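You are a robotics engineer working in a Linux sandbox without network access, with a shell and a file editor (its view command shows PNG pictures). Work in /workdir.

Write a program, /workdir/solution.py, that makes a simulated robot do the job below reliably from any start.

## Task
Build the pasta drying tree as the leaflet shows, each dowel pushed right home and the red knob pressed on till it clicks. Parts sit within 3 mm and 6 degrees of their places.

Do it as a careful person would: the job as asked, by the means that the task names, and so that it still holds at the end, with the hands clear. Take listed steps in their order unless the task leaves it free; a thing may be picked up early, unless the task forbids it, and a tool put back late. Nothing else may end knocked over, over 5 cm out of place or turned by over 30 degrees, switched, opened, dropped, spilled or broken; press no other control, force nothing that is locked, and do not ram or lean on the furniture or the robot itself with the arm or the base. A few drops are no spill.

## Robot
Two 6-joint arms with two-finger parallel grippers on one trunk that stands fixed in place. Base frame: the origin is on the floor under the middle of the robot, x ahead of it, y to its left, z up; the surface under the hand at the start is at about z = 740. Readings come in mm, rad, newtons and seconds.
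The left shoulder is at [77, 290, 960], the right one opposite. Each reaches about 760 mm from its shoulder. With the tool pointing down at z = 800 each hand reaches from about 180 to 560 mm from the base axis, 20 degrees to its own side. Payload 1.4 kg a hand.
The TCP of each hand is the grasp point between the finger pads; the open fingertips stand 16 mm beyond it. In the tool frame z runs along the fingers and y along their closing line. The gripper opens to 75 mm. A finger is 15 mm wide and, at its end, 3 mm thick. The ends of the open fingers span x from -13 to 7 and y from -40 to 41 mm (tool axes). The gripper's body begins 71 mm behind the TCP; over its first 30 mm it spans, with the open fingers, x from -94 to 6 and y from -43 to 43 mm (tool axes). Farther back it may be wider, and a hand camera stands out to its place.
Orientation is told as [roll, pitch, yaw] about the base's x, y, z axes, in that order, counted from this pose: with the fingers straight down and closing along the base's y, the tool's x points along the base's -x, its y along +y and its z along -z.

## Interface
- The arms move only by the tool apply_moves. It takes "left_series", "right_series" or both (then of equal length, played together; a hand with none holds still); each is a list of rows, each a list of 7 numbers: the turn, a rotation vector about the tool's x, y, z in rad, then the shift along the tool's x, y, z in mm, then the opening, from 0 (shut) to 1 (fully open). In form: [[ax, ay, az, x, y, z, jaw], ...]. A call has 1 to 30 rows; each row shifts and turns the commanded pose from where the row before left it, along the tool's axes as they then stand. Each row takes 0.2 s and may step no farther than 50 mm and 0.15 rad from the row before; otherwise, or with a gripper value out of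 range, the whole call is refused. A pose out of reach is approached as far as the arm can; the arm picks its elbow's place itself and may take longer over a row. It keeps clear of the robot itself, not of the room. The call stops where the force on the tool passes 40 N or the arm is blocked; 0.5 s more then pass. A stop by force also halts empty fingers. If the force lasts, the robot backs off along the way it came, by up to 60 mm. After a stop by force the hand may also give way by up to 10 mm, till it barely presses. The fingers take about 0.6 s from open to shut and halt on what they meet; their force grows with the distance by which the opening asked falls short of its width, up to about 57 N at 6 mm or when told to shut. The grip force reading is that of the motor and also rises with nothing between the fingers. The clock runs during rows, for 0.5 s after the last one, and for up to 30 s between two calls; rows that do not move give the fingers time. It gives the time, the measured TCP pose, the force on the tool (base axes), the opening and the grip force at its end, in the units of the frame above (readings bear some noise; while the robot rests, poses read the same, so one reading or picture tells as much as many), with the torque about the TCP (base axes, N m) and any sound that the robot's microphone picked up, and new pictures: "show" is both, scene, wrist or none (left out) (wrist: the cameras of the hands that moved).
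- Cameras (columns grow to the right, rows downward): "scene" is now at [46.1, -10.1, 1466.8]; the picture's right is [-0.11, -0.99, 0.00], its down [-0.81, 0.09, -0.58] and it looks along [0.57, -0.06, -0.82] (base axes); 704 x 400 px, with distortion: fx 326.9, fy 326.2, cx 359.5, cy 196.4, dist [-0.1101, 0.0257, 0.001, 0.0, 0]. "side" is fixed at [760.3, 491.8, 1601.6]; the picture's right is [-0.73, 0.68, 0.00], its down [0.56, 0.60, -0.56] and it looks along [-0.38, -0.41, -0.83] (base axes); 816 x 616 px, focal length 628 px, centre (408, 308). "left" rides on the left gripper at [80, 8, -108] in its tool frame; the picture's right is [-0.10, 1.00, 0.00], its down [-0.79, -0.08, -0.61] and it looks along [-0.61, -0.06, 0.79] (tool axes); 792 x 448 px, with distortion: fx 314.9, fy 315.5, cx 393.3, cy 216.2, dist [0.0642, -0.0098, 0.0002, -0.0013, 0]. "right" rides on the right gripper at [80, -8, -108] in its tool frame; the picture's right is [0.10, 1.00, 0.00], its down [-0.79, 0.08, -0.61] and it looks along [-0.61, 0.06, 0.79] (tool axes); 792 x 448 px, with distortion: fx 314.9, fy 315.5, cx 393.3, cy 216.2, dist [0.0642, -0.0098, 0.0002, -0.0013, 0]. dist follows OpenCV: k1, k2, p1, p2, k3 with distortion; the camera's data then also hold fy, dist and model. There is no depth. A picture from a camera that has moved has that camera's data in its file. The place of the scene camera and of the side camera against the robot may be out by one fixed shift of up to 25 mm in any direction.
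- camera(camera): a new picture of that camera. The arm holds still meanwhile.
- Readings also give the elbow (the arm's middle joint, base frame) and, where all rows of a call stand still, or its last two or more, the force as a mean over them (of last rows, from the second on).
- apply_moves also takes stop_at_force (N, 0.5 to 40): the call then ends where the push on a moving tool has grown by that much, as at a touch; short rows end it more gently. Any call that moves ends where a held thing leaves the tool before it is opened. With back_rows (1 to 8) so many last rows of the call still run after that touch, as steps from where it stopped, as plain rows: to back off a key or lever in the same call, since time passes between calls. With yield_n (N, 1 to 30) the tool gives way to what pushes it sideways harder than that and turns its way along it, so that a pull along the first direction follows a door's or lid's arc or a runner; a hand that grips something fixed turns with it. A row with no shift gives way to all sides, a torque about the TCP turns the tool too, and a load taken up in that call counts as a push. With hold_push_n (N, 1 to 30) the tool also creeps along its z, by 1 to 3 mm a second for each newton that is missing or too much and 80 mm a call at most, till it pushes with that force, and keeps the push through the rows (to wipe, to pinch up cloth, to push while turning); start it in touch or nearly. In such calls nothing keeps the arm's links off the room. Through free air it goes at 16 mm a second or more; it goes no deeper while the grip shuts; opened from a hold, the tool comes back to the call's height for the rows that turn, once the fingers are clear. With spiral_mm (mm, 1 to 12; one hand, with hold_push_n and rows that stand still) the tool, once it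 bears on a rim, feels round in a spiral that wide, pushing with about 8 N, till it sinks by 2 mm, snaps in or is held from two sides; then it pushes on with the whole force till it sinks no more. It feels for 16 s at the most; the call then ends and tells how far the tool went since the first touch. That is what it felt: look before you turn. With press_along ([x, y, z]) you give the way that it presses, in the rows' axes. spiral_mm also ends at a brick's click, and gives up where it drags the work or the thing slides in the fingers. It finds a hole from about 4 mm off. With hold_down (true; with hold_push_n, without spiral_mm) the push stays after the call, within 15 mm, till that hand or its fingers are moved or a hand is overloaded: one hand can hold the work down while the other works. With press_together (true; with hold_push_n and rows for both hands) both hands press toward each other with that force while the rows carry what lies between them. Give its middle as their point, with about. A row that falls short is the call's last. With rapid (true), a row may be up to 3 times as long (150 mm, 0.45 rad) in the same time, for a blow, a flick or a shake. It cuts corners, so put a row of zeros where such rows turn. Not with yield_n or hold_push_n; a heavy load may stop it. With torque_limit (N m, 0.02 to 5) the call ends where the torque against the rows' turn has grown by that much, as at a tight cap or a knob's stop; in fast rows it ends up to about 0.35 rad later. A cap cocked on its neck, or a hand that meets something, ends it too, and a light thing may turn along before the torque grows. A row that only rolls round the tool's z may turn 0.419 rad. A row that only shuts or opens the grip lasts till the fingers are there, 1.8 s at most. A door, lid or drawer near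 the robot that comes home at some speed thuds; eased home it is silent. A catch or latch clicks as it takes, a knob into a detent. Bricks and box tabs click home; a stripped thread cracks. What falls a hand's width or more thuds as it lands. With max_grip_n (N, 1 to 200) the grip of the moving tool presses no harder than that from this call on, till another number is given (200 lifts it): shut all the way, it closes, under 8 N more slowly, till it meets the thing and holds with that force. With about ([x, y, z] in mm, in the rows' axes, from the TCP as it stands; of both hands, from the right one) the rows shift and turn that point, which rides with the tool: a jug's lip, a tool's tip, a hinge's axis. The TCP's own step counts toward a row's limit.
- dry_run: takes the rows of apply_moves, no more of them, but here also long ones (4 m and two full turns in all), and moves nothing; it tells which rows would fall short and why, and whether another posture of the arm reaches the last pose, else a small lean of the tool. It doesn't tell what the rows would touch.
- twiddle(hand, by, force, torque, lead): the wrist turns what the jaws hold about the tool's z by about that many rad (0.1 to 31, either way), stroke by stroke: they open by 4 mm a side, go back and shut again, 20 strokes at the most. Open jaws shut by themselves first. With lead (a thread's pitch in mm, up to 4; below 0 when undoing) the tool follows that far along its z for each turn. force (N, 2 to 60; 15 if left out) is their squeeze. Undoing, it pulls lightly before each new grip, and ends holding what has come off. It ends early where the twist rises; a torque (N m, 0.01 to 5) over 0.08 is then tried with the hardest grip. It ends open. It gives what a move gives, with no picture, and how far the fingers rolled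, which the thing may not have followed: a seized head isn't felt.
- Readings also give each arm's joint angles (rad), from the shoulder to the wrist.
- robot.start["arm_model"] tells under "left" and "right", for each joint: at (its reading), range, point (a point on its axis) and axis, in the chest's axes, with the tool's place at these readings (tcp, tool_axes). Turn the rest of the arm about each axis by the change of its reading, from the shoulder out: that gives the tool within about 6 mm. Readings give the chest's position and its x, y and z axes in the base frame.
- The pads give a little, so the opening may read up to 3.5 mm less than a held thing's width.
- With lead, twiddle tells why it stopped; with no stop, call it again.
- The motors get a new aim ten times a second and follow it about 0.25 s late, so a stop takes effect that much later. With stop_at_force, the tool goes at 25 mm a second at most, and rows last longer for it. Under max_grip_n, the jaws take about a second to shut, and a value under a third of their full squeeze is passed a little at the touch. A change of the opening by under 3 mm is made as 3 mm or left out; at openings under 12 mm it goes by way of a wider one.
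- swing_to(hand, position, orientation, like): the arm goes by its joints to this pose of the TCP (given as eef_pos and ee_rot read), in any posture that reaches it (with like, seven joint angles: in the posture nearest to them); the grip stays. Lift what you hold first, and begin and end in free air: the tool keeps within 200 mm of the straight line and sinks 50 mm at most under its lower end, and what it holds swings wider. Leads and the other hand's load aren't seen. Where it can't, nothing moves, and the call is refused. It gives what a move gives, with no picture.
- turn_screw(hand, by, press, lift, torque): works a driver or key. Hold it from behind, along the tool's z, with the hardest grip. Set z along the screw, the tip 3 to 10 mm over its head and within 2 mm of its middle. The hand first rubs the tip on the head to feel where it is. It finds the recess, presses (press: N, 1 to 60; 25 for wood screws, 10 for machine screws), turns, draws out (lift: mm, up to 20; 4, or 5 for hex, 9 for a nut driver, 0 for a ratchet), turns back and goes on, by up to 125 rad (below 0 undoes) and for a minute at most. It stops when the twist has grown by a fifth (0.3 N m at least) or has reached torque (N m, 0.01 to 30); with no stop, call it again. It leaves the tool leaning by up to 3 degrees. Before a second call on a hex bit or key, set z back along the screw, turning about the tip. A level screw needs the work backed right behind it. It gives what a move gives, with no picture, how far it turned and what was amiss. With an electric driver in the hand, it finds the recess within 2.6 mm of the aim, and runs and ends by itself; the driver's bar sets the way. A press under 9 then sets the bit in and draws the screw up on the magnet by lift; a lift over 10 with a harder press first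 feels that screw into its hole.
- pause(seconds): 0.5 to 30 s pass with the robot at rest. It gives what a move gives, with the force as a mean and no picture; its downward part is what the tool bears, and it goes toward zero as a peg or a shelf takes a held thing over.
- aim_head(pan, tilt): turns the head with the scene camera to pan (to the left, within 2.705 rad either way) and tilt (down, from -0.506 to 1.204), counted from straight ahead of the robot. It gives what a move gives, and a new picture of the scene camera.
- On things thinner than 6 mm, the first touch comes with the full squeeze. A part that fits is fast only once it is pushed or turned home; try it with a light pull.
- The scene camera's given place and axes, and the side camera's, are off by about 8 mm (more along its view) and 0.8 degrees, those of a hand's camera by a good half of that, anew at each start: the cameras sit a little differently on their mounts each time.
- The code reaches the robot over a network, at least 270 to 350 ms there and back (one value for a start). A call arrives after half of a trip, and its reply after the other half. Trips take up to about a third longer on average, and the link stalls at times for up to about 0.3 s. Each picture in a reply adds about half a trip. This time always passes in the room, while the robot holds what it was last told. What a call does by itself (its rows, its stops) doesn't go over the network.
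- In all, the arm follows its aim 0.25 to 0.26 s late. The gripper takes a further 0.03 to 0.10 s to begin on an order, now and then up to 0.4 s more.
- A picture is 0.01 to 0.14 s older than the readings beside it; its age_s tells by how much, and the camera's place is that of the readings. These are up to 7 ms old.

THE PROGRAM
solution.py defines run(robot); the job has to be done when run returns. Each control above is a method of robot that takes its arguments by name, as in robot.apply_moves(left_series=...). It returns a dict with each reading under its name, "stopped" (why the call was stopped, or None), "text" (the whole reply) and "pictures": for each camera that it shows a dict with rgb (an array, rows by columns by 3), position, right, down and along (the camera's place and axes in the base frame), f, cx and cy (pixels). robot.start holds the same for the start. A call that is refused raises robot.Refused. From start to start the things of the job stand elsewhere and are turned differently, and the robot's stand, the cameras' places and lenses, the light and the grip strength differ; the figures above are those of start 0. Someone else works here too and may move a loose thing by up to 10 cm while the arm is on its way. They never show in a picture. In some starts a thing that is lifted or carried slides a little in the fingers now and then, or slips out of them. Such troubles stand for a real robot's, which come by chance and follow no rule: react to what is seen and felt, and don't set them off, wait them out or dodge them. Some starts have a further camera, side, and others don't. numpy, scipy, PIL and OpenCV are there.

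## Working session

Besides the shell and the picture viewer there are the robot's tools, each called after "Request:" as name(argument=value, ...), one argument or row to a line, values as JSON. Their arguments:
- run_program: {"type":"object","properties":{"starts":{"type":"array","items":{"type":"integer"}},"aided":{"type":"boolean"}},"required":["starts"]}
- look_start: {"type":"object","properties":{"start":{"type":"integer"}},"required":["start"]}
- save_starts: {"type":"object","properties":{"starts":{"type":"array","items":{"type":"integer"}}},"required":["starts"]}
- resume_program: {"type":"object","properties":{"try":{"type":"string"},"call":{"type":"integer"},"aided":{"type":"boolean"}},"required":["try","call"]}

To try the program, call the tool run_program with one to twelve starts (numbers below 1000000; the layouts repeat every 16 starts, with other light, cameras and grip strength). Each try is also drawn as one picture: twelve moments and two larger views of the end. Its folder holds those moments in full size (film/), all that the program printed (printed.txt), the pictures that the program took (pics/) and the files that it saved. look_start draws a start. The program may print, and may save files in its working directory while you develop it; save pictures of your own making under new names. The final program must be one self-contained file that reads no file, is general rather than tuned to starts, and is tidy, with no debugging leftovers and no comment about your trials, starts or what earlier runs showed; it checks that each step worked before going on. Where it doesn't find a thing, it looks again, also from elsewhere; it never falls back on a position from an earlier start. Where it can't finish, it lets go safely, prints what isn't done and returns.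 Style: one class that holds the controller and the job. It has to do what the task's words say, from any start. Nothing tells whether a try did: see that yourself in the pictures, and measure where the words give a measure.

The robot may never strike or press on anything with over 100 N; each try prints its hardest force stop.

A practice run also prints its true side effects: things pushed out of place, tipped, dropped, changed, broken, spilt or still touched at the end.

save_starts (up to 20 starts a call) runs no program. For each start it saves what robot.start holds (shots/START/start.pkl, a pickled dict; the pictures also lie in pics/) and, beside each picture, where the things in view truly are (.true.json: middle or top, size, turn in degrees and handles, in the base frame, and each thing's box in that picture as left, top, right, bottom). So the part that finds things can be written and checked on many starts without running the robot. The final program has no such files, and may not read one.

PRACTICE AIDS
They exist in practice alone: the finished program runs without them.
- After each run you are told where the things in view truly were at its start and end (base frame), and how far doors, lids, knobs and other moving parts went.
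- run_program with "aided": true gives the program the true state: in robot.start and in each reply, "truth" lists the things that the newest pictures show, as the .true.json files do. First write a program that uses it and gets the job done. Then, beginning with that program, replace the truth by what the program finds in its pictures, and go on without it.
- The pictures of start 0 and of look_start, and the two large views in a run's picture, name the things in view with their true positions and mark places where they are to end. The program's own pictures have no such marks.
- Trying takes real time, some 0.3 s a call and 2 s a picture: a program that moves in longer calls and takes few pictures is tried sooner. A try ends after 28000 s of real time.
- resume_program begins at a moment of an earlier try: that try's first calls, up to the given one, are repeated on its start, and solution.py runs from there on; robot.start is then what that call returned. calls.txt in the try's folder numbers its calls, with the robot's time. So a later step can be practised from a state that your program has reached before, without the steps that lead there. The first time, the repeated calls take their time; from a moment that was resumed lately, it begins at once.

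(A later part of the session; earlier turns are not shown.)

Request:
run_program(
  starts=[50,82,28,47,48,49,52,53,54,55,59,62],
  aided=true,
)

```text
start 50: the program ran to its end; ended at 1458 s after 804 calls; force stops 0; side effects: none; picture: runs/049_start50/film.png
truly, at the start (base frame, mm): pegged foot bar middle [437.0, -69.0, 768.0], turned -46.0 degrees; cross bar middle [250.0, -438.0, 755.0], turned 145.0 degrees; plain post middle [260.0, 64.0, 800.0], turned 20.0 degrees; drilled post middle [299.0, -237.0, 828.0], turned 173.0 degrees; dowel middle [211.0, 246.0, 761.0], turned -94.0 degrees; dowel middle [251.0, 243.0, 761.0], turned -94.0 degrees; dowel middle [291.0, 241.0, 761.0], turned -94.0 degrees; dowel middle [330.0, 238.0, 761.0], turned -94.0 degrees; dowel middle [370.0, 235.0, 761.0], turned -94.0 degrees; dowel middle [410.0, 232.0, 761.0], turned -94.0 degrees; dowel middle [450.0, 229.0, 761.0], turned -94.0 degrees; dowel middle [490.0, 226.0, 761.0], turned -94.0 degrees; top knob middle [213.0, -96.0, 758.0], turned 90.0 degrees; dowel rest middle [350.0, 236.0, 751.0], turned -94.0 degrees; leaflet middle [663.0, 379.0, 873.0], turned -90.0 degrees
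truly, at the end (base frame, mm): pegged foot bar middle [398.0, -55.0, 768.0], turned 61.0 degrees; cross bar middle [398.0, -55.0, 755.0], turned -118.0 degrees; plain post middle [398.0, -55.0, 830.0], turned 60.0 degrees; drilled post middle [398.0, -54.0, 953.0], turned -122.0 degrees; dowel middle [327.0, -10.0, 907.0], turned -32.0 degrees; dowel middle [317.0, -73.0, 923.0], turned 13.0 degrees; dowel middle [354.0, -126.0, 938.0], turned 58.0 degrees; dowel middle [418.0, -136.0, 953.0], turned 104.0 degrees; dowel middle [470.0, -99.0, 968.0], turned 148.0 degrees; dowel middle [480.0, -35.0, 983.0], turned -167.0 degrees; dowel middle [442.0, 17.0, 998.0], turned -122.0 degrees; dowel middle [379.0, 27.0, 1013.0], turned -77.0 degrees; top knob middle [398.0, -54.0, 1049.0], turned 115.0 degrees; dowel rest middle [352.0, 236.0, 751.0], turned -94.0 degrees

start 82: the program ran to its end; ended at 1489 s after 844 calls; force stops 0; side effects: none; picture: runs/049_start82/film.png
truly, at the start (base frame, mm): pegged foot bar middle [437.0, -69.0, 768.0], turned -46.0 degrees; cross bar middle [250.0, -438.0, 755.0], turned 145.0 degrees; plain post middle [260.0, 64.0, 800.0], turned 20.0 degrees; drilled post middle [299.0, -237.0, 828.0], turned 173.0 degrees; dowel middle [211.0, 246.0, 761.0], turned -94.0 degrees; dowel middle [251.0, 243.0, 761.0], turned -94.0 degrees; dowel middle [291.0, 241.0, 761.0], turned -94.0 degrees; dowel middle [330.0, 238.0, 761.0], turned -94.0 degrees; dowel middle [370.0, 235.0, 761.0], turned -94.0 degrees; dowel middle [410.0, 232.0, 761.0], turned -94.0 degrees; dowel middle [450.0, 229.0, 761.0], turned -94.0 degrees; dowel middle [490.0, 226.0, 761.0], turned -94.0 degrees; top knob middle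 [213.0, -96.0, 758.0], turned 90.0 degrees; dowel rest middle [350.0, 236.0, 751.0], turned -94.0 degrees
truly, at the end (base frame, mm): pegged foot bar middle [400.0, -58.0, 768.0], turned 61.0 degrees; cross bar middle [400.0, -58.0, 755.0], turned -118.0 degrees; plain post middle [400.0, -58.0, 830.0], turned 60.0 degrees; drilled post middle [400.0, -58.0, 953.0], turned -121.0 degrees; dowel middle [328.0, -14.0, 907.0], turned -31.0 degrees; dowel middle [318.0, -78.0, 922.0], turned 14.0 degrees; dowel middle [356.0, -129.0, 938.0], turned 58.0 degrees; dowel middle [420.0, -139.0, 953.0], turned 103.0 degrees; dowel middle [472.0, -101.0, 968.0], turned 149.0 degrees; dowel middle [482.0, -38.0, 984.0], turned -166.0 degrees; dowel middle [443.0, 14.0, 998.0], turned -121.0 degrees; dowel middle [380.0, 24.0, 1013.0], turned -76.0 degrees; top knob middle [400.0, -58.0, 1049.0], turned 102.0 degrees; dowel rest middle [350.0, 236.0, 751.0], turned -94.0 degrees

start 28: the program ran to its end; ended at 1557 s after 833 calls; force stops 0; side effects: none; picture: runs/049_start28/film.png
truly, at the start (base frame, mm): pegged foot bar middle [382.0, 135.0, 768.0], turned 135.0 degrees; cross bar middle [582.0, -138.0, 755.0], turned 176.0 degrees; plain post middle [240.0, -167.0, 800.0], turned -77.0 degrees; drilled post middle [303.0, -93.0, 828.0], turned -100.0 degrees; dowel middle [278.0, 427.0, 761.0], turned -104.0 degrees; dowel middle [317.0, 417.0, 761.0], turned -104.0 degrees; dowel middle [356.0, 407.0, 761.0], turned -104.0 degrees; dowel middle [395.0, 398.0, 761.0], turned -104.0 degrees; dowel middle [433.0, 388.0, 761.0], turned -104.0 degrees; dowel middle [472.0, 378.0, 761.0], turned -104.0 degrees; dowel middle [511.0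, 368.0, 761.0], turned -104.0 degrees; dowel middle [550.0, 358.0, 761.0], turned -104.0 degrees; top knob middle [411.0, -214.0, 758.0], turned -150.0 degrees; dowel rest middle [414.0, 393.0, 751.0], turned -104.0 degrees
truly, at the end (base frame, mm): pegged foot bar middle [391.0, -43.0, 768.0], turned 62.0 degrees; cross bar middle [391.0, -43.0, 755.0], turned 62.0 degrees; plain post middle [391.0, -43.0, 830.0], turned -119.0 degrees; drilled post middle [392.0, -43.0, 953.0], turned -120.0 degrees; dowel middle [318.0, -1.0, 907.0], turned 150.0 degrees; dowel middle [310.0, -65.0, 922.0], turned -164.0 degrees; dowel middle [350.0, -116.0, 937.0], turned -120.0 degrees; dowel middle [414.0, -124.0, 952.0], turned -74.0 degrees; dowel middle [465.0, -83.0, 967.0], turned -29.0 degrees; dowel middle [473.0, -20.0, 982.0], turned 15.0 degrees; dowel middle [434.0, 30.0, 998.0], turned 60.0 degrees; dowel middle [370.0, 39.0, 1013.0], turned 104.0 degrees; top knob middle [392.0, -43.0, 1049.0], turned -51.0 degrees; dowel rest middle [413.0, 393.0, 751.0], turned -104.0 degrees
Trouble with the foot bar: stopped in row 5 (right hand): the held thing left the tool; the commanded pose is now the measured one
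Trouble with the drilled post: stopped in row 7 (right hand): the held thing left the tool; the commanded pose is now the measured one

start 47: the program ran to its end; ended at 1458 s after 805 calls; force stops 0; side effects: none; picture: runs/049_start47/film.png
truly, at the start (base frame, mm): pegged foot bar middle [544.0, -7.0, 768.0], turned 5.0 degrees; cross bar middle [313.0, 97.0, 755.0], turned -179.0 degrees; plain post middle [405.0, -103.0, 800.0], turned -32.0 degrees; drilled post middle [241.0, -149.0, 828.0], turned 12.0 degrees; dowel middle [249.0, 500.0, 761.0], turned -101.0 degrees; dowel middle [288.0, 493.0, 761.0], turned -101.0 degrees; dowel middle [328.0, 486.0, 761.0], turned -101.0 degrees; dowel middle [367.0, 478.0, 761.0], turned -101.0 degrees; dowel middle [406.0, 471.0, 761.0], turned -101.0 degrees; dowel middle [446.0, 463.0, 761.0], turned -101.0 degrees; dowel middle [485.0, 456.0, 761.0], turned -101.0 degrees; dowel middle [524.0, 449.0, 761.0], turned -101.0 degrees; top knob middle [309.0, -200.0, 758.0], turned 113.0 degrees; dowel rest middle [387.0, 475.0, 751.0], turned -101.0 degrees
truly, at the end (base frame, mm): pegged foot bar middle [391.0, -43.0, 768.0], turned -119.0 degrees; cross bar middle [391.0, -43.0, 755.0], turned 62.0 degrees; plain post middle [391.0, -43.0, 830.0], turned -120.0 degrees; drilled post middle [392.0, -42.0, 953.0], turned -121.0 degrees; dowel middle [320.0, 2.0, 907.0], turned 148.0 degrees; dowel middle [310.0, -64.0, 922.0], turned -165.0 degrees; dowel middle [349.0, -115.0, 937.0], turned -120.0 degrees; dowel middle [413.0, -124.0, 952.0], turned -75.0 degrees; dowel middle [464.0, -84.0, 967.0], turned -30.0 degrees; dowel middle [473.0, -20.0, 982.0], turned 15.0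 degrees; dowel middle [435.0, 29.0, 998.0], turned 59.0 degrees; dowel middle [372.0, 39.0, 1014.0], turned 104.0 degrees; top knob middle [392.0, -42.0, 1049.0], turned 142.0 degrees; dowel rest middle [386.0, 474.0, 751.0], turned -101.0 degrees; ribbed roller middle [237.0, -835.0, 766.0], turned -90.0 degrees; smooth roller middle [302.0, -835.0, 766.0], turned -90.0 degrees

start 48: the program ran to its end; ended at 1369 s after 778 calls; force stops 0; side effects: none; picture: runs/049_start48/film.png
truly, at the start (base frame, mm): pegged foot bar middle [366.0, -9.0, 768.0], turned 108.0 degrees; cross bar middle [535.0, -22.0, 755.0], turned -167.0 degrees; plain post middle [387.0, -403.0, 800.0], turned 62.0 degrees; drilled post middle [453.0, -247.0, 828.0], turned -32.0 degrees; dowel middle [279.0, 247.0, 761.0], turned -74.0 degrees; dowel middle [317.0, 259.0, 761.0], turned -74.0 degrees; dowel middle [356.0, 270.0, 761.0], turned -74.0 degrees; dowel middle [394.0, 281.0, 761.0], turned -74.0 degrees; dowel middle [433.0, 292.0, 761.0], turned -74.0 degrees; dowel middle [471.0, 304.0, 761.0], turned -74.0 degrees; dowel middle [509.0, 315.0, 761.0], turned -74.0 degrees; dowel middle [548.0, 326.0, 761.0], turned -74.0 degrees; top knob middle [312.0, -445.0, 758.0], turned -168.0 degrees; dowel rest middle [413.0, 287.0, 751.0], turned -74.0 degrees
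truly, at the end (base frame, mm): pegged foot bar middle [403.0, -48.0, 768.0], turned 63.0 degrees; cross bar middle [403.0, -48.0, 755.0], turned -117.0 degrees; plain post middle [403.0, -48.0, 830.0], turned 62.0 degrees; drilled post middle [403.0, -48.0, 953.0], turned -120.0 degrees; dowel middle [329.0, -8.0, 907.0], turned -28.0 degrees; dowel middle [322.0, -70.0, 923.0], turned 15.0 degrees; dowel middle [363.0, -122.0, 937.0], turned 62.0 degrees; dowel middle [425.0, -129.0, 953.0], turned 105.0 degrees; dowel middle [477.0, -88.0, 967.0], turned 152.0 degrees; dowel middle [484.0, -24.0, 982.0], turned -163.0 degrees; dowel middle [444.0, 25.0, 997.0], turned -119.0 degrees; dowel middle [380.0, 33.0, 1013.0], turned -74.0 degrees; top knob middle [403.0, -48.0, 1049.0], turned -81.0 degrees; dowel rest middle [409.0, 285.0, 751.0], turned -74.0 degrees

start 49: the program ran to its end; ended at 1363 s after 756 calls; force stops 0; side effects: none; picture: runs/049_start49/film.png
truly, at the start (base frame, mm): pegged foot bar middle [466.0, 67.0, 768.0], turned -33.0 degrees; cross bar middle [467.0, -266.0, 755.0], turned -76.0 degrees; plain post middle [271.0, -322.0, 800.0], turned 74.0 degrees; drilled post middle [354.0, -466.0, 828.0], turned 68.0 degrees; dowel middle [291.0, 371.0, 761.0], turned -91.0 degrees; dowel middle [331.0, 371.0, 761.0], turned -91.0 degrees; dowel middle [371.0, 370.0, 761.0], turned -91.0 degrees; dowel middle [411.0, 370.0, 761.0], turned -91.0 degrees; dowel middle [451.0, 369.0, 761.0], turned -91.0 degrees; dowel middle [491.0, 369.0, 761.0], turned -91.0 degrees; dowel middle [531.0, 368.0, 761.0], turned -91.0 degrees; dowel middle [571.0, 368.0, 761.0], turned -91.0 degrees; top knob middle [452.0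, -373.0, 758.0], turned 156.0 degrees; dowel rest middle [431.0, 370.0, 751.0], turned -91.0 degrees
truly, at the end (base frame, mm): pegged foot bar middle [392.0, -55.0, 768.0], turned 61.0 degrees; cross bar middle [392.0, -55.0, 755.0], turned 62.0 degrees; plain post middle [392.0, -55.0, 830.0], turned -120.0 degrees; drilled post middle [392.0, -55.0, 953.0], turned -121.0 degrees; dowel middle [321.0, -11.0, 907.0], turned 149.0 degrees; dowel middle [311.0, -77.0, 922.0], turned -165.0 degrees; dowel middle [349.0, -127.0, 938.0], turned -121.0 degrees; dowel middle [413.0, -137.0, 952.0], turned -76.0 degrees; dowel middle [464.0, -99.0, 968.0], turned -31.0 degrees; dowel middle [474.0, -35.0, 983.0], turned 14.0 degrees; dowel middle [436.0, 17.0, 999.0], turned 59.0 degrees; dowel middle [373.0, 27.0, 1013.0], turned 103.0 degrees; top knob middle [392.0, -55.0, 1049.0], turned -145.0 degrees; dowel rest middle [432.0, 370.0, 751.0], turned -91.0 degrees

start 52: the program ran to its end; ended at 1666 s after 950 calls; force stops 0; side effects: none; picture: runs/049_start52/film.png
truly, at the start (base frame, mm): pegged foot bar middle [643.0, -41.0, 768.0], turned 90.0 degrees; cross bar middle [238.0, 52.0, 755.0], turned -178.0 degrees; plain post middle [414.0, -80.0, 800.0], turned 30.0 degrees; drilled post middle [319.0, -350.0, 828.0], turned -95.0 degrees; dowel middle [216.0, 374.0, 761.0], turned -96.0 degrees; dowel middle [256.0, 370.0, 761.0], turned -96.0 degrees; dowel middle [295.0, 366.0, 761.0], turned -96.0 degrees; dowel middle [335.0, 362.0, 761.0], turned -96.0 degrees; dowel middle [375.0, 358.0, 761.0], turned -96.0 degrees; dowel middle [415.0, 354.0, 761.0], turned -96.0 degrees; dowel middle [455.0, 350.0, 761.0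], turned -96.0 degrees; dowel middle [494.0, 346.0, 761.0], turned -96.0 degrees; top knob middle [301.0, -256.0, 758.0], turned -10.0 degrees; dowel rest middle [355.0, 360.0, 751.0], turned -96.0 degrees
truly, at the end (base frame, mm): pegged foot bar middle [409.0, -27.0, 768.0], turned 65.0 degrees; cross bar middle [409.0, -27.0, 755.0], turned -115.0 degrees; plain post middle [409.0, -27.0, 830.0], turned 63.0 degrees; drilled post middle [409.0, -27.0, 953.0], turned -118.0 degrees; dowel middle [334.0, 11.0, 907.0], turned 154.0 degrees; dowel middle [329.0, -52.0, 922.0], turned -162.0 degrees; dowel middle [371.0, -101.0, 937.0], turned -117.0 degrees; dowel middle [435.0, -107.0, 952.0], turned -72.0 degrees; dowel middle [484.0, -65.0, 967.0], turned -28.0 degrees; dowel middle [490.0, -1.0, 983.0], turned 17.0 degrees; dowel middle [448.0, 48.0, 999.0], turned 63.0 degrees; dowel middle [384.0, 53.0, 1014.0], turned 108.0 degrees; top knob middle [409.0, -27.0, 1049.0], turned 24.0 degrees; dowel rest middle [355.0, 360.0, 751.0], turned -96.0 degrees
Trouble with the foot bar: the foot bar is not where it was
Trouble with dowel 1: the robot cut a move short

start 53: the program ran to its end; ended at 1402 s after 815 calls; force stops 0; side effects: none; picture: runs/049_start53/film.png
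truly, at the start (base frame, mm): pegged foot bar middle [428.0, -106.0, 768.0], turned -83.0 degrees; cross bar middle [473.0, -514.0, 755.0], turned -83.0 degrees; plain post middle [284.0, -148.0, 800.0], turned 38.0 degrees; drilled post middle [519.0, -66.0, 828.0], turned -115.0 degrees; dowel middle [252.0, 282.0, 761.0], turned -90.0 degrees; dowel middle [292.0, 282.0, 761.0], turned -90.0 degrees; dowel middle [332.0, 282.0, 761.0], turned -90.0 degrees; dowel middle [372.0, 283.0, 761.0], turned -90.0 degrees; dowel middle [412.0, 283.0, 761.0], turned -90.0 degrees; dowel middle [452.0, 283.0, 761.0], turned -90.0 degrees; dowel middle [492.0, 284.0, 761.0], turned -90.0 degrees; dowel middle [532.0, 284.0, 761.0], turned -90.0 degrees; top knob middle [230.0, -371.0, 758.0], turned -88.0 degrees; dowel rest middle [392.0, 283.0, 751.0], turned -90.0 degrees; leaflet middle [703.0, 183.0, 873.0], turned -101.0 degrees
truly, at the end (base frame, mm): pegged foot bar middle [398.0, -48.0, 768.0], turned 63.0 degrees; cross bar middle [398.0, -48.0, 755.0], turned 63.0 degrees; plain post middle [398.0, -48.0, 830.0], turned 62.0 degrees; drilled post middle [398.0, -48.0, 953.0], turned -119.0 degrees; dowel middle [325.0, -5.0, 908.0], turned -30.0 degrees; dowel middle [317.0, -70.0, 923.0], turned 15.0 degrees; dowel middle [355.0, -120.0, 938.0], turned 60.0 degrees; dowel middle [419.0, -129.0, 953.0], turned 105.0 degrees; dowel middle [471.0, -89.0, 967.0], turned 150.0 degrees; dowel middle [479.0, -25.0, 983.0], turned -165.0 degrees; dowel middle [439.0, 25.0, 998.0], turned -119.0 degrees; dowel middle [375.0, 33.0, 1013.0], turned -75.0 degrees; top knob middle [398.0, -48.0, 1049.0], turned 91.0 degrees; dowel rest middle [392.0, 283.0, 751.0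], turned -89.0 degrees

start 54: the program ran to its end; ended at 1358 s after 716 calls; force stops 0; side effects: none; picture: runs/049_start54/film.png
truly, at the start (base frame, mm): pegged foot bar middle [488.0, -121.0, 768.0], turned 106.0 degrees; cross bar middle [440.0, -501.0, 755.0], turned -94.0 degrees; plain post middle [641.0, -268.0, 800.0], turned 68.0 degrees; drilled post middle [457.0, -355.0, 828.0], turned -178.0 degrees; dowel middle [386.0, 144.0, 761.0], turned -75.0 degrees; dowel middle [424.0, 154.0, 761.0], turned -75.0 degrees; dowel middle [463.0, 164.0, 761.0], turned -75.0 degrees; dowel middle [502.0, 174.0, 761.0], turned -75.0 degrees; dowel middle [540.0, 185.0, 761.0], turned -75.0 degrees; dowel middle [579.0, 195.0, 761.0], turned -75.0 degrees; dowel middle [618.0, 205.0, 761.0], turned -75.0 degrees; dowel middle [657.0, 215.0, 761.0], turned -75.0 degrees; top knob middle [374.0, -306.0, 758.0], turned -54.0 degrees; dowel rest middle [521.0, 180.0, 751.0], turned -75.0 degrees
truly, at the end (base frame, mm): pegged foot bar middle [435.0, -104.0, 768.0], turned 61.0 degrees; cross bar middle [435.0, -104.0, 755.0], turned -118.0 degrees; plain post middle [436.0, -104.0, 830.0], turned 60.0 degrees; drilled post middle [436.0, -104.0, 953.0], turned -121.0 degrees; dowel middle [363.0, -62.0, 907.0], turned -30.0 degrees; dowel middle [355.0, -126.0, 922.0], turned 15.0 degrees; dowel middle [393.0, -177.0, 937.0], turned 60.0 degrees; dowel middle [458.0, -185.0, 952.0], turned 106.0 degrees; dowel middle [509.0, -145.0, 967.0], turned 151.0 degrees; dowel middle [517.0, -81.0, 982.0], turned -164.0 degrees; dowel middle [477.0, -30.0, 997.0], turned -119.0 degrees; dowel middle [414.0, -22.0, 1012.0], turned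 -75.0 degrees; top knob middle [436.0, -104.0, 1049.0], turned -9.0 degrees

start 55: the program ran to its end; ended at 2817 s after 1644 calls; force stops 0; side effects: none; picture: runs/049_start55/film.png
truly, at the start (base frame, mm): pegged foot bar middle [445.0, 172.0, 768.0], turned -161.0 degrees; cross bar middle [511.0, -222.0, 755.0], turned -117.0 degrees; plain post middle [289.0, 24.0, 800.0], turned -126.0 degrees; drilled post middle [235.0, -247.0, 828.0], turned -138.0 degrees; dowel middle [233.0, 371.0, 761.0], turned -94.0 degrees; dowel middle [272.0, 368.0, 761.0], turned -94.0 degrees; dowel middle [312.0, 366.0, 761.0], turned -94.0 degrees; dowel middle [352.0, 363.0, 761.0], turned -94.0 degrees; dowel middle [392.0, 360.0, 761.0], turned -94.0 degrees; dowel middle [432.0, 358.0, 761.0], turned -94.0 degrees; dowel middle [472.0, 355.0, 761.0], turned -94.0 degrees; dowel middle [512.0, 353.0, 761.0], turned -94.0 degrees; top knob middle [360.0, -371.0, 758.0], turned 38.0 degrees; dowel rest middle [372.0, 362.0, 751.0], turned -94.0 degrees
truly, at the end (base frame, mm): pegged foot bar middle [394.0, -47.0, 768.0], turned -118.0 degrees; cross bar middle [394.0, -47.0, 755.0], turned 62.0 degrees; plain post middle [394.0, -47.0, 830.0], turned -119.0 degrees; drilled post middle [394.0, -47.0, 953.0], turned -120.0 degrees; dowel middle [322.0, -4.0, 907.0], turned 150.0 degrees; dowel middle [313.0, -69.0, 922.0], turned -165.0 degrees; dowel middle [352.0, -120.0, 937.0], turned -120.0 degrees; dowel middle [416.0, -128.0, 952.0], turned -75.0 degrees; dowel middle [467.0, -89.0, 967.0], turned -30.0 degrees; dowel middle [475.0, -25.0, 983.0], turned 15.0 degrees; dowel middle [436.0, 26.0, 998.0], turned 60.0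 degrees; dowel middle [372.0, 34.0, 1013.0], turned 105.0 degrees; top knob middle [394.0, -47.0, 1049.0], turned 75.0 degrees
Trouble with the knob: the knob is not home
Trouble with the knob: the knob is not home
Trouble with the knob: the knob is not home
Trouble with the knob: the knob is not home
Trouble with the knob: the knob is not home

start 59: the program ran to its end; ended at 1453 s after 808 calls; force stops 0; side effects: none; picture: runs/049_start59/film.png
truly, at the start (base frame, mm): pegged foot bar middle [585.0, -194.0, 768.0], turned -6.0 degrees; cross bar middle [304.0, -257.0, 755.0], turned -171.0 degrees; plain post middle [407.0, -93.0, 800.0], turned 93.0 degrees; drilled post middle [565.0, -70.0, 828.0], turned -4.0 degrees; dowel middle [335.0, 422.0, 761.0], turned -110.0 degrees; dowel middle [372.0, 409.0, 761.0], turned -110.0 degrees; dowel middle [410.0, 395.0, 761.0], turned -110.0 degrees; dowel middle [447.0, 381.0, 761.0], turned -110.0 degrees; dowel middle [485.0, 368.0, 761.0], turned -110.0 degrees; dowel middle [523.0, 354.0, 761.0], turned -110.0 degrees; dowel middle [560.0, 340.0, 761.0], turned -110.0 degrees; dowel middle [598.0, 327.0, 761.0], turned -110.0 degrees; top knob middle [431.0, -295.0, 758.0], turned 6.0 degrees; dowel rest middle [466.0, 374.0, 751.0], turned -110.0 degrees
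truly, at the end (base frame, mm): pegged foot bar middle [404.0, -49.0, 768.0], turned -118.0 degrees; cross bar middle [404.0, -49.0, 755.0], turned 62.0 degrees; plain post middle [404.0, -49.0, 830.0], turned 61.0 degrees; drilled post middle [404.0, -49.0, 953.0], turned -121.0 degrees; dowel middle [331.0, -8.0, 907.0], turned 151.0 degrees; dowel middle [323.0, -69.0, 922.0], turned -166.0 degrees; dowel middle [360.0, -120.0, 937.0], turned -122.0 degrees; dowel middle [423.0, -131.0, 952.0], turned -77.0 degrees; dowel middle [478.0, -90.0, 967.0], turned -29.0 degrees; dowel middle [485.0, -26.0, 982.0], turned 16.0 degrees; dowel middle [446.0, 24.0, 998.0], turned 60.0 degrees; dowel middle [383.0, 33.0, 1013.0], turned 105.0 degrees; top knob middle [404.0, -49.0, 1049.0], turned 62.0 degrees; dowel rest middle [465.0, 375.0, 751.0], turned -110.0 degrees

start 62: the program ran to its end; ended at 1466 s after 788 calls; force stops 0; side effects: none; picture: runs/049_start62/film.png
truly, at the start (base frame, mm): pegged foot bar middle [416.0, -83.0, 768.0], turned -149.0 degrees; cross bar middle [695.0, -25.0, 755.0], turned 39.0 degrees; plain post middle [376.0, -235.0, 800.0], turned 158.0 degrees; drilled post middle [581.0, -225.0, 828.0], turned -35.0 degrees; dowel middle [363.0, 466.0, 761.0], turned -101.0 degrees; dowel middle [403.0, 458.0, 761.0], turned -101.0 degrees; dowel middle [442.0, 451.0, 761.0], turned -101.0 degrees; dowel middle [481.0, 443.0, 761.0], turned -101.0 degrees; dowel middle [520.0, 435.0, 761.0], turned -101.0 degrees; dowel middle [560.0, 427.0, 761.0], turned -101.0 degrees; dowel middle [599.0, 420.0, 761.0], turned -101.0 degrees; dowel middle [638.0, 412.0, 761.0], turned -101.0 degrees; top knob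 middle [441.0, -403.0, 758.0], turned -134.0 degrees; dowel rest middle [501.0, 439.0, 751.0], turned -101.0 degrees
truly, at the end (base frame, mm): pegged foot bar middle [416.0, -48.0, 768.0], turned 60.0 degrees; cross bar middle [416.0, -48.0, 755.0], turned -119.0 degrees; plain post middle [416.0, -48.0, 830.0], turned 59.0 degrees; drilled post middle [416.0, -48.0, 953.0], turned -122.0 degrees; dowel middle [345.0, -3.0, 907.0], turned 148.0 degrees; dowel middle [335.0, -69.0, 922.0], turned -165.0 degrees; dowel middle [374.0, -121.0, 937.0], turned -120.0 degrees; dowel middle [438.0, -129.0, 952.0], turned -75.0 degrees; dowel middle [489.0, -90.0, 967.0], turned -30.0 degrees; dowel middle [498.0, -29.0, 983.0], turned 13.0 degrees; dowel middle [460.0, 24.0, 998.0], turned 58.0 degrees; dowel middle [397.0, 34.0, 1014.0], turned 103.0 degrees; top knob middle [416.0, -48.0, 1049.0], turned -79.0 degrees; dowel rest middle [504.0, 438.0, 751.0], turned -101.0 degrees; ribbed roller middle [337.0, -835.0, 766.0], turned -90.0 degrees
```

```bash
cd /workdir/dev && cp solution_v8.py ../solution.py; cd ../runs/049_start55; n=$(grep -n 'STEP the knob' notes.txt | head -1 | cut -d: -f1); tail -n +$n notes.txt | cut -c1-220 | grep -v '\] see\|refit' | head -120
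```

```text
[727 1334s] STEP the knob
[727 1334s] CHECKPOINT the knob
[734 1348s] GRIP knob right p35 [-3.  0. 26.] cost 0.2
[742 1365s] miss right hand [-0.7 -0.  -0. ] [ 0. -0. -0.]
[743 1368s] gap 29.9
[750 1383s] miss knob [ 1.4 -0.  45. ] [-0.   0.3  0.3]
[753 1387s] miss knob [-1.2 -0.1 -1.3] [-0.2  0.4  1. ]
[756 1391s] miss knob [ 0.6  0.4 -1. ] [ 0.   0.4 -0. ]
[756 1391s] miss knob [ 0.6  0.4 17. ] [ 0.   0.4 -0. ]
[758 1397s] lean right 4 felt -2 err 0.04
[760 1397s] miss knob [-0.6  0.7  2.3] [0.2 1.4 0.1]
[760 1397s] true [ 0.  0. 96.] z[1031.0, 1070.0] yaw201.0 tilt4
[761 1401s] lean right 3 felt -5 err 0.02
[763 1401s] miss knob [-0.1  0.6  1.9] [ 0.4 -0.5  0.1]
[763 1401s] true [ 0.  1. 97.] z[1030.0, 1070.0] yaw201.0 tilt3
[764 1404s] lean right 6 felt -6 err 0.07
[766 1404s] miss knob [-0.1  0.6  1.9] [ 0.5 -0.7  0.2]
[766 1404s] true [ 0.  1. 97.] z[1030.0, 1070.0] yaw201.0 tilt3
[767 1408s] lean right 9 felt -9 err 0.10
[769 1408s] miss knob [-0.   0.6  1.7] [0.2 0.2 0.1]
[769 1408s] true [ 0.  1. 97.] z[1030.0, 1070.0] yaw201.0 tilt4
[770 1412s] lean right 12 felt -12 err 0.12
[772 1412s] miss knob [-0.1  0.6  1.1] [-0.1  0.7 -0.4]
[772 1412s] true [ 0.  1. 96.] z[1029.0, 1069.0] yaw201.0 tilt4
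[773 1416s] lean right 15 felt -14 err 0.15
[775 1416s] miss knob [-0.1  0.7  1. ] [0.3 0.5 0.1]
[775 1416s] true [ 0.  2. 95.] z[1029.0, 1069.0] yaw201.0 tilt4
[776 1419s] lean right 18 felt -17 err 0.19
[778 1419s] miss knob [-0.5  0.5  0.4] [1.4 1.  0.1]
[778 1419s] true [ 0.  2. 95.] z[1030.0, 1068.0] yaw201.0 tilt1
[779 1423s] lean right 21 felt -18 err 0.21
[781 1423s] miss knob [-0.7  0.2  0.8] [-1.   1.4  0.1]
[781 1423s] true [ 0.  1. 96.] z[1030.0, 1067.0] yaw201.0 tilt1
[782 1427s] lean right 24 felt -20 err 0.24
[784 1427s] miss knob [-0.8  0.1  0.7] [-0.9  1.9  0.3]
[784 1427s] true [ 0.  1. 96.] z[1030.0, 1067.0] yaw201.0 tilt0
[785 1431s] lean right 27 felt -25 err 0.26
[787 1431s] miss knob [-0.8  0.2  0.8] [-0.9  1.8  0.3]
[787 1431s] true [ 0.  0. 96.] z[1030.0, 1067.0] yaw201.0 tilt0
[788 1434s] lean right 30 felt -26 err 0.29
[790 1434s] miss knob [-0.8  0.1  0.8] [-1.   1.6  0.5]
[790 1434s] true [ 0.  0. 95.] z[1030.0, 1067.0] yaw201.0 tilt0
[791 1438s] lean right 33 felt -29 err 0.33
[796 1446s] miss knob [-0.3  0.2 -0.5] [-1.2 -0.9 -0.2]
[796 1446s] true [ 0.  0. 96.] z[1030.0, 1067.0] yaw202.0 tilt0
[796 1446s] GRIP knob right p30 [-2.  0. 26.] cost 0.1
[802 1461s] miss right hand [ 0.8 -0.5  0.3] [-0.1  0.2  0. ]
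[803 1463s] gap 29.6
[806 1468s] miss knob [-0.8 -0.1  0.7] [-1.   1.1 -0.4]
[807 1472s] lean right 3 felt -3 err 0.03
[809 1472s] miss knob [-0.8  0.2  0.6] [-0.3  1.5 -0.6]
[809 1472s] true [-1. -1. 95.] z[1030.0, 1067.0] yaw201.0 tilt1
[810 1476s] lean right 6 felt -7 err 0.04
[812 1476s] miss knob [-0.8  0.2  0.5] [-0.1  1.5 -0.6]
[812 1476s] true [-1. -1. 95.] z[1030.0, 1067.0] yaw201.0 tilt1
[813 1480s] lean right 9 felt -9 err 0.07
[815 1480s] miss knob [-0.9  0.2  0.6] [-0.2  1.4 -0.6]
[815 1480s] true [-1. -1. 95.] z[1030.0, 1067.0] yaw201.0 tilt1
[816 1483s] lean right 12 felt -11 err 0.09
[818 1483s] miss knob [-0.7  0.2  0.5] [-0.2  1.3 -0.8]
[818 1483s] true [ 0. -1. 95.] z[1030.0, 1067.0] yaw202.0 tilt0
[819 1487s] lean right 15 felt -15 err 0.12
[821 1487s] miss knob [-0.7  0.1  0.5] [-0.2  1.3 -1. ]
[821 1487s] true [ 0.  0. 96.] z[1030.0, 1067.0] yaw202.0 tilt0
[822 1491s] lean right 18 felt -20 err 0.16
[824 1491s] miss knob [-0.7  0.1  0.4] [-0.2  1.3 -1. ]
[824 1491s] true [ 0.  0. 96.] z[1030.0, 1067.0] yaw201.0 tilt0
[825 1495s] lean right 21 felt -20 err 0.18
[827 1495s] miss knob [-0.7  0.1  0.4] [-0.4  1.6 -0.9]
[827 1495s] true [ 1.  0. 96.] z[1030.0, 1067.0] yaw201.0 tilt0
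[828 1498s] lean right 24 felt -21 err 0.20
[830 1498s] miss knob [-0.9  0.1  0.4] [-0.6  1.9 -1.1]
[830 1498s] true [ 0.  0. 96.] z[1030.0, 1067.0] yaw201.0 tilt0
[831 1502s] lean right 27 felt -27 err 0.22
[833 1502s] miss knob [-1.   0.1  0.6] [-0.7  2.4 -1.3]
[833 1502s] true [ 0.  0. 96.] z[1030.0, 1067.0] yaw202.0 tilt1
[834 1506s] lean right 30 felt -29 err 0.24
[836 1506s] miss knob [-1.3 -0.1  0.7] [-0.7  2.7 -1.5]
[836 1506s] true [ 0.  0. 96.] z[1030.0, 1067.0] yaw202.0 tilt0
[837 1509s] lean right 33 felt -31 err 0.26
[842 1517s] miss knob [-0.1  0.1  1.4] [0.6 0.6 0. ]
[842 1517s] true [ 0.  0. 96.] z[1030.0, 1067.0] yaw202.0 tilt0
[842 1517s] GRIP knob right p35 [-3.  0. 26.] cost 0.1
[850 1534s] miss right hand [ 0.4 -1.2  0.3] [-0.1  0.2  0.3]
[851 1536s] gap 29.6
[854 1541s] miss knob [-0.6  0.7  0.8] [ 1.5  1.1 -0.2]
[855 1545s] lean right 3 felt -1 err 0.03
[857 1545s] miss knob [-0.4  0.7  0.7] [ 1.4  0.6 -0.7]
[857 1545s] true [-2.  2. 95.] z[1030.0, 1068.0] yaw202.0 tilt2
[858 1549s] lean right 6 felt -8 err 0.07
[860 1549s] miss knob [-0.5  0.5  0.5] [ 1.3  0.2 -0.5]
[860 1549s] true [-2.  2. 95.] z[1030.0, 1068.0] yaw202.0 tilt2
[861 1553s] lean right 9 felt -9 err 0.10
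[863 1553s] miss knob [-0.4  0.4  0.5] [ 1.2 -0.1 -0.5]
[863 1553s] true [-3.  4. 95.] z[1030.0, 1069.0] yaw201.0 tilt3
[864 1557s] lean right 12 felt -11 err 0.13
[866 1557s] miss knob [-0.4  0.4  0.6] [ 0.9 -0.3 -0.4]
[866 1557s] true [-3.  6. 95.] z[1029.0, 1069.0] yaw202.0 tilt4
[867 1562s] lean right 15 felt -12 err 0.17
[869 1562s] miss knob [-0.6 -0.   0.6] [-1.6  0.  -0.3]
[869 1562s] true [-2.  6. 95.] z[1029.0, 1069.0] yaw202.0 tilt4
[870 1566s] lean right 18 felt -16 err 0.19
[872 1566s] miss knob [-1.1 -0.4 -1.3] [-4.2  1.4 -0.1]
[872 1566s] true [-2.  4. 95.] z[1030.0, 1069.0] yaw202.0 tilt3
[873 1570s] lean right 21 felt -19 err 0.21
[875 1570s] miss knob [-1.  -0.  -1.9] [-3.7  1.7 -0. ]
[875 1570s] true [-2.  4. 95.] z[1030.0, 1069.0] yaw202.0 tilt3
[876 1574s] lean right 24 felt -23 err 0.23
[878 1574s] miss knob [-0.9  0.  -2.4] [-3.7  1.7  0.1]
[878 1574s] true [-2.  3. 95.] z[1030.0, 1068.0] yaw202.0 tilt2
[879 1577s] lean right 27 felt -25 err 0.25
[881 1577s] miss knob [-0.9 -0.  -2. ] [-4.   1.6  0. ]
[881 1577s] true [-3.  2. 95.] z[1030.0, 1068.0] yaw201.0 tilt2
[882 1581s] lean right 30 felt -28 err 0.28
[884 1581s] miss knob [-0.9 -0.1 -2.2] [-4.1  1.4 -0. ]
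[884 1581s] true [-3.  1. 95.] z[1030.0, 1068.0] yaw202.0 tilt2
[885 1585s] lean right 33 felt -32 err 0.31
[890 1593s] miss knob [-0.3  0.2 -0.9] [-0.1 -1.  -0. ]
[890 1593s] true [ 0.  0. 96.] z[1030.0, 1067.0] yaw202.0 tilt0
[890 1593s] FAIL the knob RuntimeError('the knob is not home') mount:1971 < add_part:2096
```

```bash
cd /workdir/runs/049_start52; grep -n -B14 -A6 'FAIL' notes.txt | cut -c1-260; cd ..; grep -h 'TEXT' 049_*/notes.txt | sed 's/^\[[^]]*\] //' | sed 's/[0-9.]\+/N/g' | sort | uniq -c | sort -rn | head -20 | cut -c1-260
```

```text
46-[52 116s] see r cross=100 d2=100 d4=99 d5=89 d8=98 drilled=94 knob=100 plain=99  1.4s
47-[54 120s] miss right hand [-0.3 -0.1 -0.6] [-0.  -0.2 -0. ]
48-[55 122s] gap 29.3
49-[57 124s] see r cross=100 d2=99 d4=99 d5=91 d8=98 drilled=91 foot=100 plain=90  1.0s
50-[57 124s] refit knob 1.00 merit 86 0.2s
51-[57 124s] SLID knob [-4.2 -0.8  4.2] [0.  1.  0.3] 1.00
52-[60 133s] see r drilled=100 foot=91 plain=94  1.6s
53-[60 133s] refit knob 1.00 merit 86 0.3s
54-[63 138s] see r drilled=100 plain=92  0.4s
55-[63 138s] refit knob 1.00 merit 87 0.1s
56-[66 143s] see r drilled=100 foot=94 knob=100 plain=78  1.0s
57-[66 143s] GRIP foot right p38 [ 0.  3. 50.] cost 1.5
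58-[69 150s] see r foot=22 MISSED foot 0.7s
59-[69 150s] see r foot=21 MISSED foot 0.8s
60:[69 150s] FAIL the foot bar RuntimeError('the foot bar is not where it was') confirm:1590 < take_hold:1650 < take_hold:2288 < pick_up:1690 < fetch:1831 < lay_foot:2081
61-[69 150s] CHECKPOINT failed
62-[71 160s] see s cross=99 d1=100 d2=70 d3=100 d4=72 d5=78 d6=95 d7=100 d8=60 drilled=92 knob=92 plain=96  1.2s
63-[71 160s] see s foot=99  1.5s
64-[73 168s] see r d1=100 foot=100  0.4s
65-[73 168s] GRIP foot right p30 [ 0.  2. 50.] cost 1.2
66-[75 172s] see r foot=100  0.5s
--
241-[266 522s] see r d2=100 d3=100 d4=100 d5=100 d6=100 d7=100 d8=100 drilled=100  0.6s
242-[270 528s] miss right hand [-1.2 -0.7 -0.1] [ 0.1 -0.1  0.2]
243-[271 529s] gap 39.5
244-[272 529s] see r d2=100 d4=100 d5=100 d6=100 d7=100 d8=100 drilled=100  0.7s
245-[277 542s] see r drilled=96  0.7s
246-[277 542s] GRIP drilled right p68 [ 3.  3. 55.] cost 1.3
247-[280 548s] see r d2=99 d3=100 d4=96 d5=98 d6=99 d7=99 d8=99 drilled=100 plain=100  0.7s
248-[282 551s] see r d2=97 d3=98 d4=100 d5=100 d6=99 d7=98 d8=100 drilled=99 plain=100  0.5s
249-[284 554s] miss right hand [ 0.4 -0.4 -0.7] [ 0.1 -0.1 -0. ]
250-[285 556s] gap 39.9
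251-[286 556s] see r d2=98 d3=92 d4=96 d5=97 d6=98 d7=97 d8=97 drilled=98 plain=100  0.8s
252-[288 560s] see l d1=100 d2=98 d3=97 d4=98 d5=98 d6=100 d7=100 d8=100  0.8s
253-[288 560s] GRIP dowel 2 left p30@128 cost 6.1
254-[289 563s] TEXT ["left hand out of reach, approached as far as the arm can: row 8 (row 8: the arm would meet the robot's body; short by 7.0 mm and 0.087 rad)"]
255:[289 563s] FAIL dowel 1 RuntimeError('the robot cut a move short') send:1314 < travel:1337 < take_hold:1649 < take_hold:2288 < pick_up:1690 < fetch:1831 < bring:1943
256-[289 563s] CHECKPOINT failed
257-[293 568s] see r d2=92 d3=100 d4=95 d5=96 d6=98 d7=99 d8=99 drilled=100 plain=100  0.8s
258-[296 581s] see s cross=96 d1=100 d2=72 d3=100 d4=72 d5=80 d6=95 d7=95 d8=59 drilled=66 foot=70 knob=92 plain=95  1.1s
259-[298 587s] see r cross=100 d1=94 d2=97 d3=99 d4=98 d5=97 d6=95 d7=71 d8=100 drilled=100 foot=94 plain=92  0.7s
260-[298 587s] GRIP drilled right p68 [ 3.  3. 55.] cost 1.3
261-[300 591s] see r d1=71 d2=94 d3=95 d4=96 d5=100 d6=100 d7=99 d8=97 drilled=100 plain=100  1.1s
     11 TEXT ['heard: snap']
      1 TEXT ['stopped in row N (right hand): the held thing left the tool; the commanded pose is now the measured one']
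      1 TEXT ['heard: thud', 'stopped in row N (right hand): the held thing left the tool; the commanded pose is now the measured one']
      1 TEXT ["left hand out of reach, approached as far as the arm can: row N (row N: the arm would meet the robot's body; short by N mm and N rad)"]
```

```bash
cd /workdir/runs; for r in 049_start*; do [ $r = 049_start55 ] && continue; echo "== $r"; n=$(grep -n 'STEP the knob' $r/notes.txt | head -1 | cut -d: -f1); tail -n +$n $r/notes.txt | grep 'lean\|true\|TEXT' | sed 's/^\[[^]]*\] //; s/lean right //; s/ felt.*//; s/true //; s/yaw[-0-9.]*//; s/\.0//g' | tr '\n' '|' | cut -c1-600; echo; done; grep -n 'TEXT' 049_start55/notes.txt; grep -i 'snap\|click\|heard' 049_start55/calls.txt | head; tail -5 049_start55/calls.txt; ls 049_start55 | grep -v 'see_\|state_'
```

```text
== 049_start28
5|[-1. -1. 96.] z[1032, 1069]  tilt0|3|[ 0.  0. 97.] z[1031, 1070]  tilt4|6|[ 0.  0. 97.] z[1030, 1069]  tilt3|9|[ 0.  0. 97.] z[1031, 1069]  tilt2|12|[ 0.  0. 97.] z[1031, 1068]  tilt1|15|[ 0.  0. 96.] z[1031, 1068]  tilt1|18|[ 0.  0. 96.] z[1030, 1068]  tilt1|TEXT ['heard: snap']|21|[ 0.  0. 96.] z[1030, 1067]  tilt0|27|[ 0.  0. 96.] z[1030, 1067]  tilt0|

== 049_start47
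5|[-1. -1. 96.] z[1031, 1069]  tilt1|3|[ 0.  0. 97.] z[1031, 1069]  tilt2|6|[ 0.  0. 97.] z[1031, 1069]  tilt2|9|[ 0.  0. 97.] z[1031, 1069]  tilt1|12|[ 1.  0. 97.] z[1031, 1068]  tilt1|15|[ 1.  0. 97.] z[1031, 1068]  tilt1|18|[ 1.  0. 96.] z[1031, 1068]  tilt1|TEXT ['heard: snap']|21|[ 1.  0. 96.] z[1030, 1067]  tilt0|27|[ 0.  0. 96.] z[1030, 1067]  tilt0|

== 049_start48
5|[ 0. -1. 97.] z[1031, 1069]  tilt1|3|[ 1. -1. 97.] z[1031, 1069]  tilt2|6|[ 1. -1. 97.] z[1030, 1069]  tilt2|9|[ 1.  0. 95.] z[1030, 1068]  tilt2|TEXT ['heard: snap']|12|[ 1.  0. 95.] z[1030, 1067]  tilt1|18|[ 0.  0. 96.] z[1030, 1067]  tilt0|

== 049_start49
4|[-1. -1. 96.] z[1031, 1069]  tilt1|3|[ 0. -1. 97.] z[1031, 1069]  tilt2|6|[ 0. -1. 97.] z[1031, 1069]  tilt1|9|[ 1. -1. 97.] z[1031, 1068]  tilt1|12|[ 0. -1. 97.] z[1031, 1068]  tilt1|15|[ 0. -1. 96.] z[1031, 1068]  tilt1|18|[ 1.  0. 96.] z[1031, 1068]  tilt1|TEXT ['heard: snap']|21|[ 1.  0. 96.] z[1030, 1067]  tilt0|27|[ 0.  0. 96.] z[1030, 1067]  tilt0|

== 049_start50
4|[ 0. -1. 96.] z[1031, 1069]  tilt1|3|[ 0.  1. 97.] z[1031, 1069]  tilt2|6|[ 0.  0. 97.] z[1031, 1068]  tilt1|9|[ 1.  1. 97.] z[1031, 1068]  tilt0|12|[ 1.  1. 96.] z[1031, 1068]  tilt0|TEXT ['heard: snap']|15|[ 0.  0. 96.] z[1030, 1067]  tilt0|21|[ 0.  0. 96.] z[1030, 1067]  tilt0|

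== 049_start52
4|[-1.  1. 96.] z[1031, 1069]  tilt1|3|[ 0.  0. 97.] z[1031, 1069]  tilt1|6|[ 0.  1. 97.] z[1031, 1068]  tilt1|9|[ 0.  0. 97.] z[1031, 1068]  tilt1|12|[ 1.  0. 97.] z[1031, 1068]  tilt0|15|[ 1.  1. 96.] z[1031, 1068]  tilt0|TEXT ['heard: snap']|18|[ 1.  0. 96.] z[1030, 1067]  tilt0|24|[ 0.  0. 96.] z[1030, 1067]  tilt0|

== 049_start53
5|[ 0.  1. 96.] z[1031, 1069]  tilt1|3|[ 0.  0. 97.] z[1031, 1069]  tilt2|6|[ 0.  0. 97.] z[1031, 1068]  tilt1|9|[ 0.  0. 97.] z[1031, 1068]  tilt1|12|[ 0.  0. 96.] z[1031, 1068]  tilt1|TEXT ['heard: snap']|15|[ 0. -1. 96.] z[1030, 1067]  tilt0|21|[ 0.  0. 96.] z[1030, 1067]  tilt0|

== 049_start54
4|[-2.  0. 96.] z[1031, 1069]  tilt1|3|[-1.  0. 97.] z[1031, 1069]  tilt2|6|[ 0.  0. 97.] z[1031, 1069]  tilt1|9|[ 0.  0. 97.] z[1031, 1068]  tilt1|12|[ 0.  0. 97.] z[1031, 1068]  tilt1|15|[ 0.  1. 97.] z[1031, 1068]  tilt1|18|[ 0.  1. 96.] z[1031, 1068]  tilt1|TEXT ['heard: snap']|21|[ 0.  0. 96.] z[1030, 1067]  tilt0|27|[ 0.  0. 96.] z[1030, 1067]  tilt0|

== 049_start59
4|[-2.  0. 96.] z[1031, 1070]  tilt2|3|[-1.  0. 96.] z[1030, 1070]  tilt4|6|[-1.  0. 97.] z[1030, 1069]  tilt3|9|[ 0.  0. 97.] z[1030, 1069]  tilt2|12|[ 0.  0. 96.] z[1030, 1069]  tilt2|15|[ 0.  0. 96.] z[1030, 1069]  tilt3|18|[ 0.  0. 96.] z[1030, 1069]  tilt3|TEXT ['heard: snap']|21|[-1.  1. 95.] z[1030, 1068]  tilt1|27|[ 0.  0. 96.] z[1030, 1067]  tilt0|

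== 049_start62
5|[  2.   3. 108.] z[1041, 1080]  tilt3|4|[-2. -1. 96.] z[1031, 1069]  tilt1|3|[-1.  0. 97.] z[1030, 1070]  tilt4|6|[-1.  0. 97.] z[1030, 1070]  tilt3|9|[ 0.  0. 96.] z[1030, 1069]  tilt3|12|[ 0.  0. 96.] z[1030, 1069]  tilt2|15|[ 0.  0. 96.] z[1030, 1068]  tilt2|TEXT ['heard: snap']|18|[ 1. -1. 96.] z[1030, 1067]  tilt0|24|[ 0.  0. 96.] z[1030, 1067]  tilt0|

== 049_start82
4|[-1. -1. 96.] z[1031, 1070]  tilt3|3|[-1.  0. 97.] z[1030, 1070]  tilt4|6|[-1.  0. 97.] z[1030, 1070]  tilt4|9|[-1.  0. 97.] z[1030, 1070]  tilt4|12|[-1.  0. 96.] z[1030, 1069]  tilt3|15|[ 0.  0. 96.] z[1030, 1069]  tilt3|18|[ 0.  0. 96.] z[1030, 1069]  tilt3|TEXT ['heard: snap']|21|[ 0.  0. 96.] z[1030, 1067]  tilt0|27|[ 0.  0. 96.] z[1030, 1067]  tilt0|

1640 2812.3 s apply_moves
1641 2813.8 s apply_moves
1642 2816.0 s apply_moves
1643 2816.4 s camera
1644 2816.9 s camera
calls.txt
film
film.png
notes.txt
pics
printed.txt
solution.py
```

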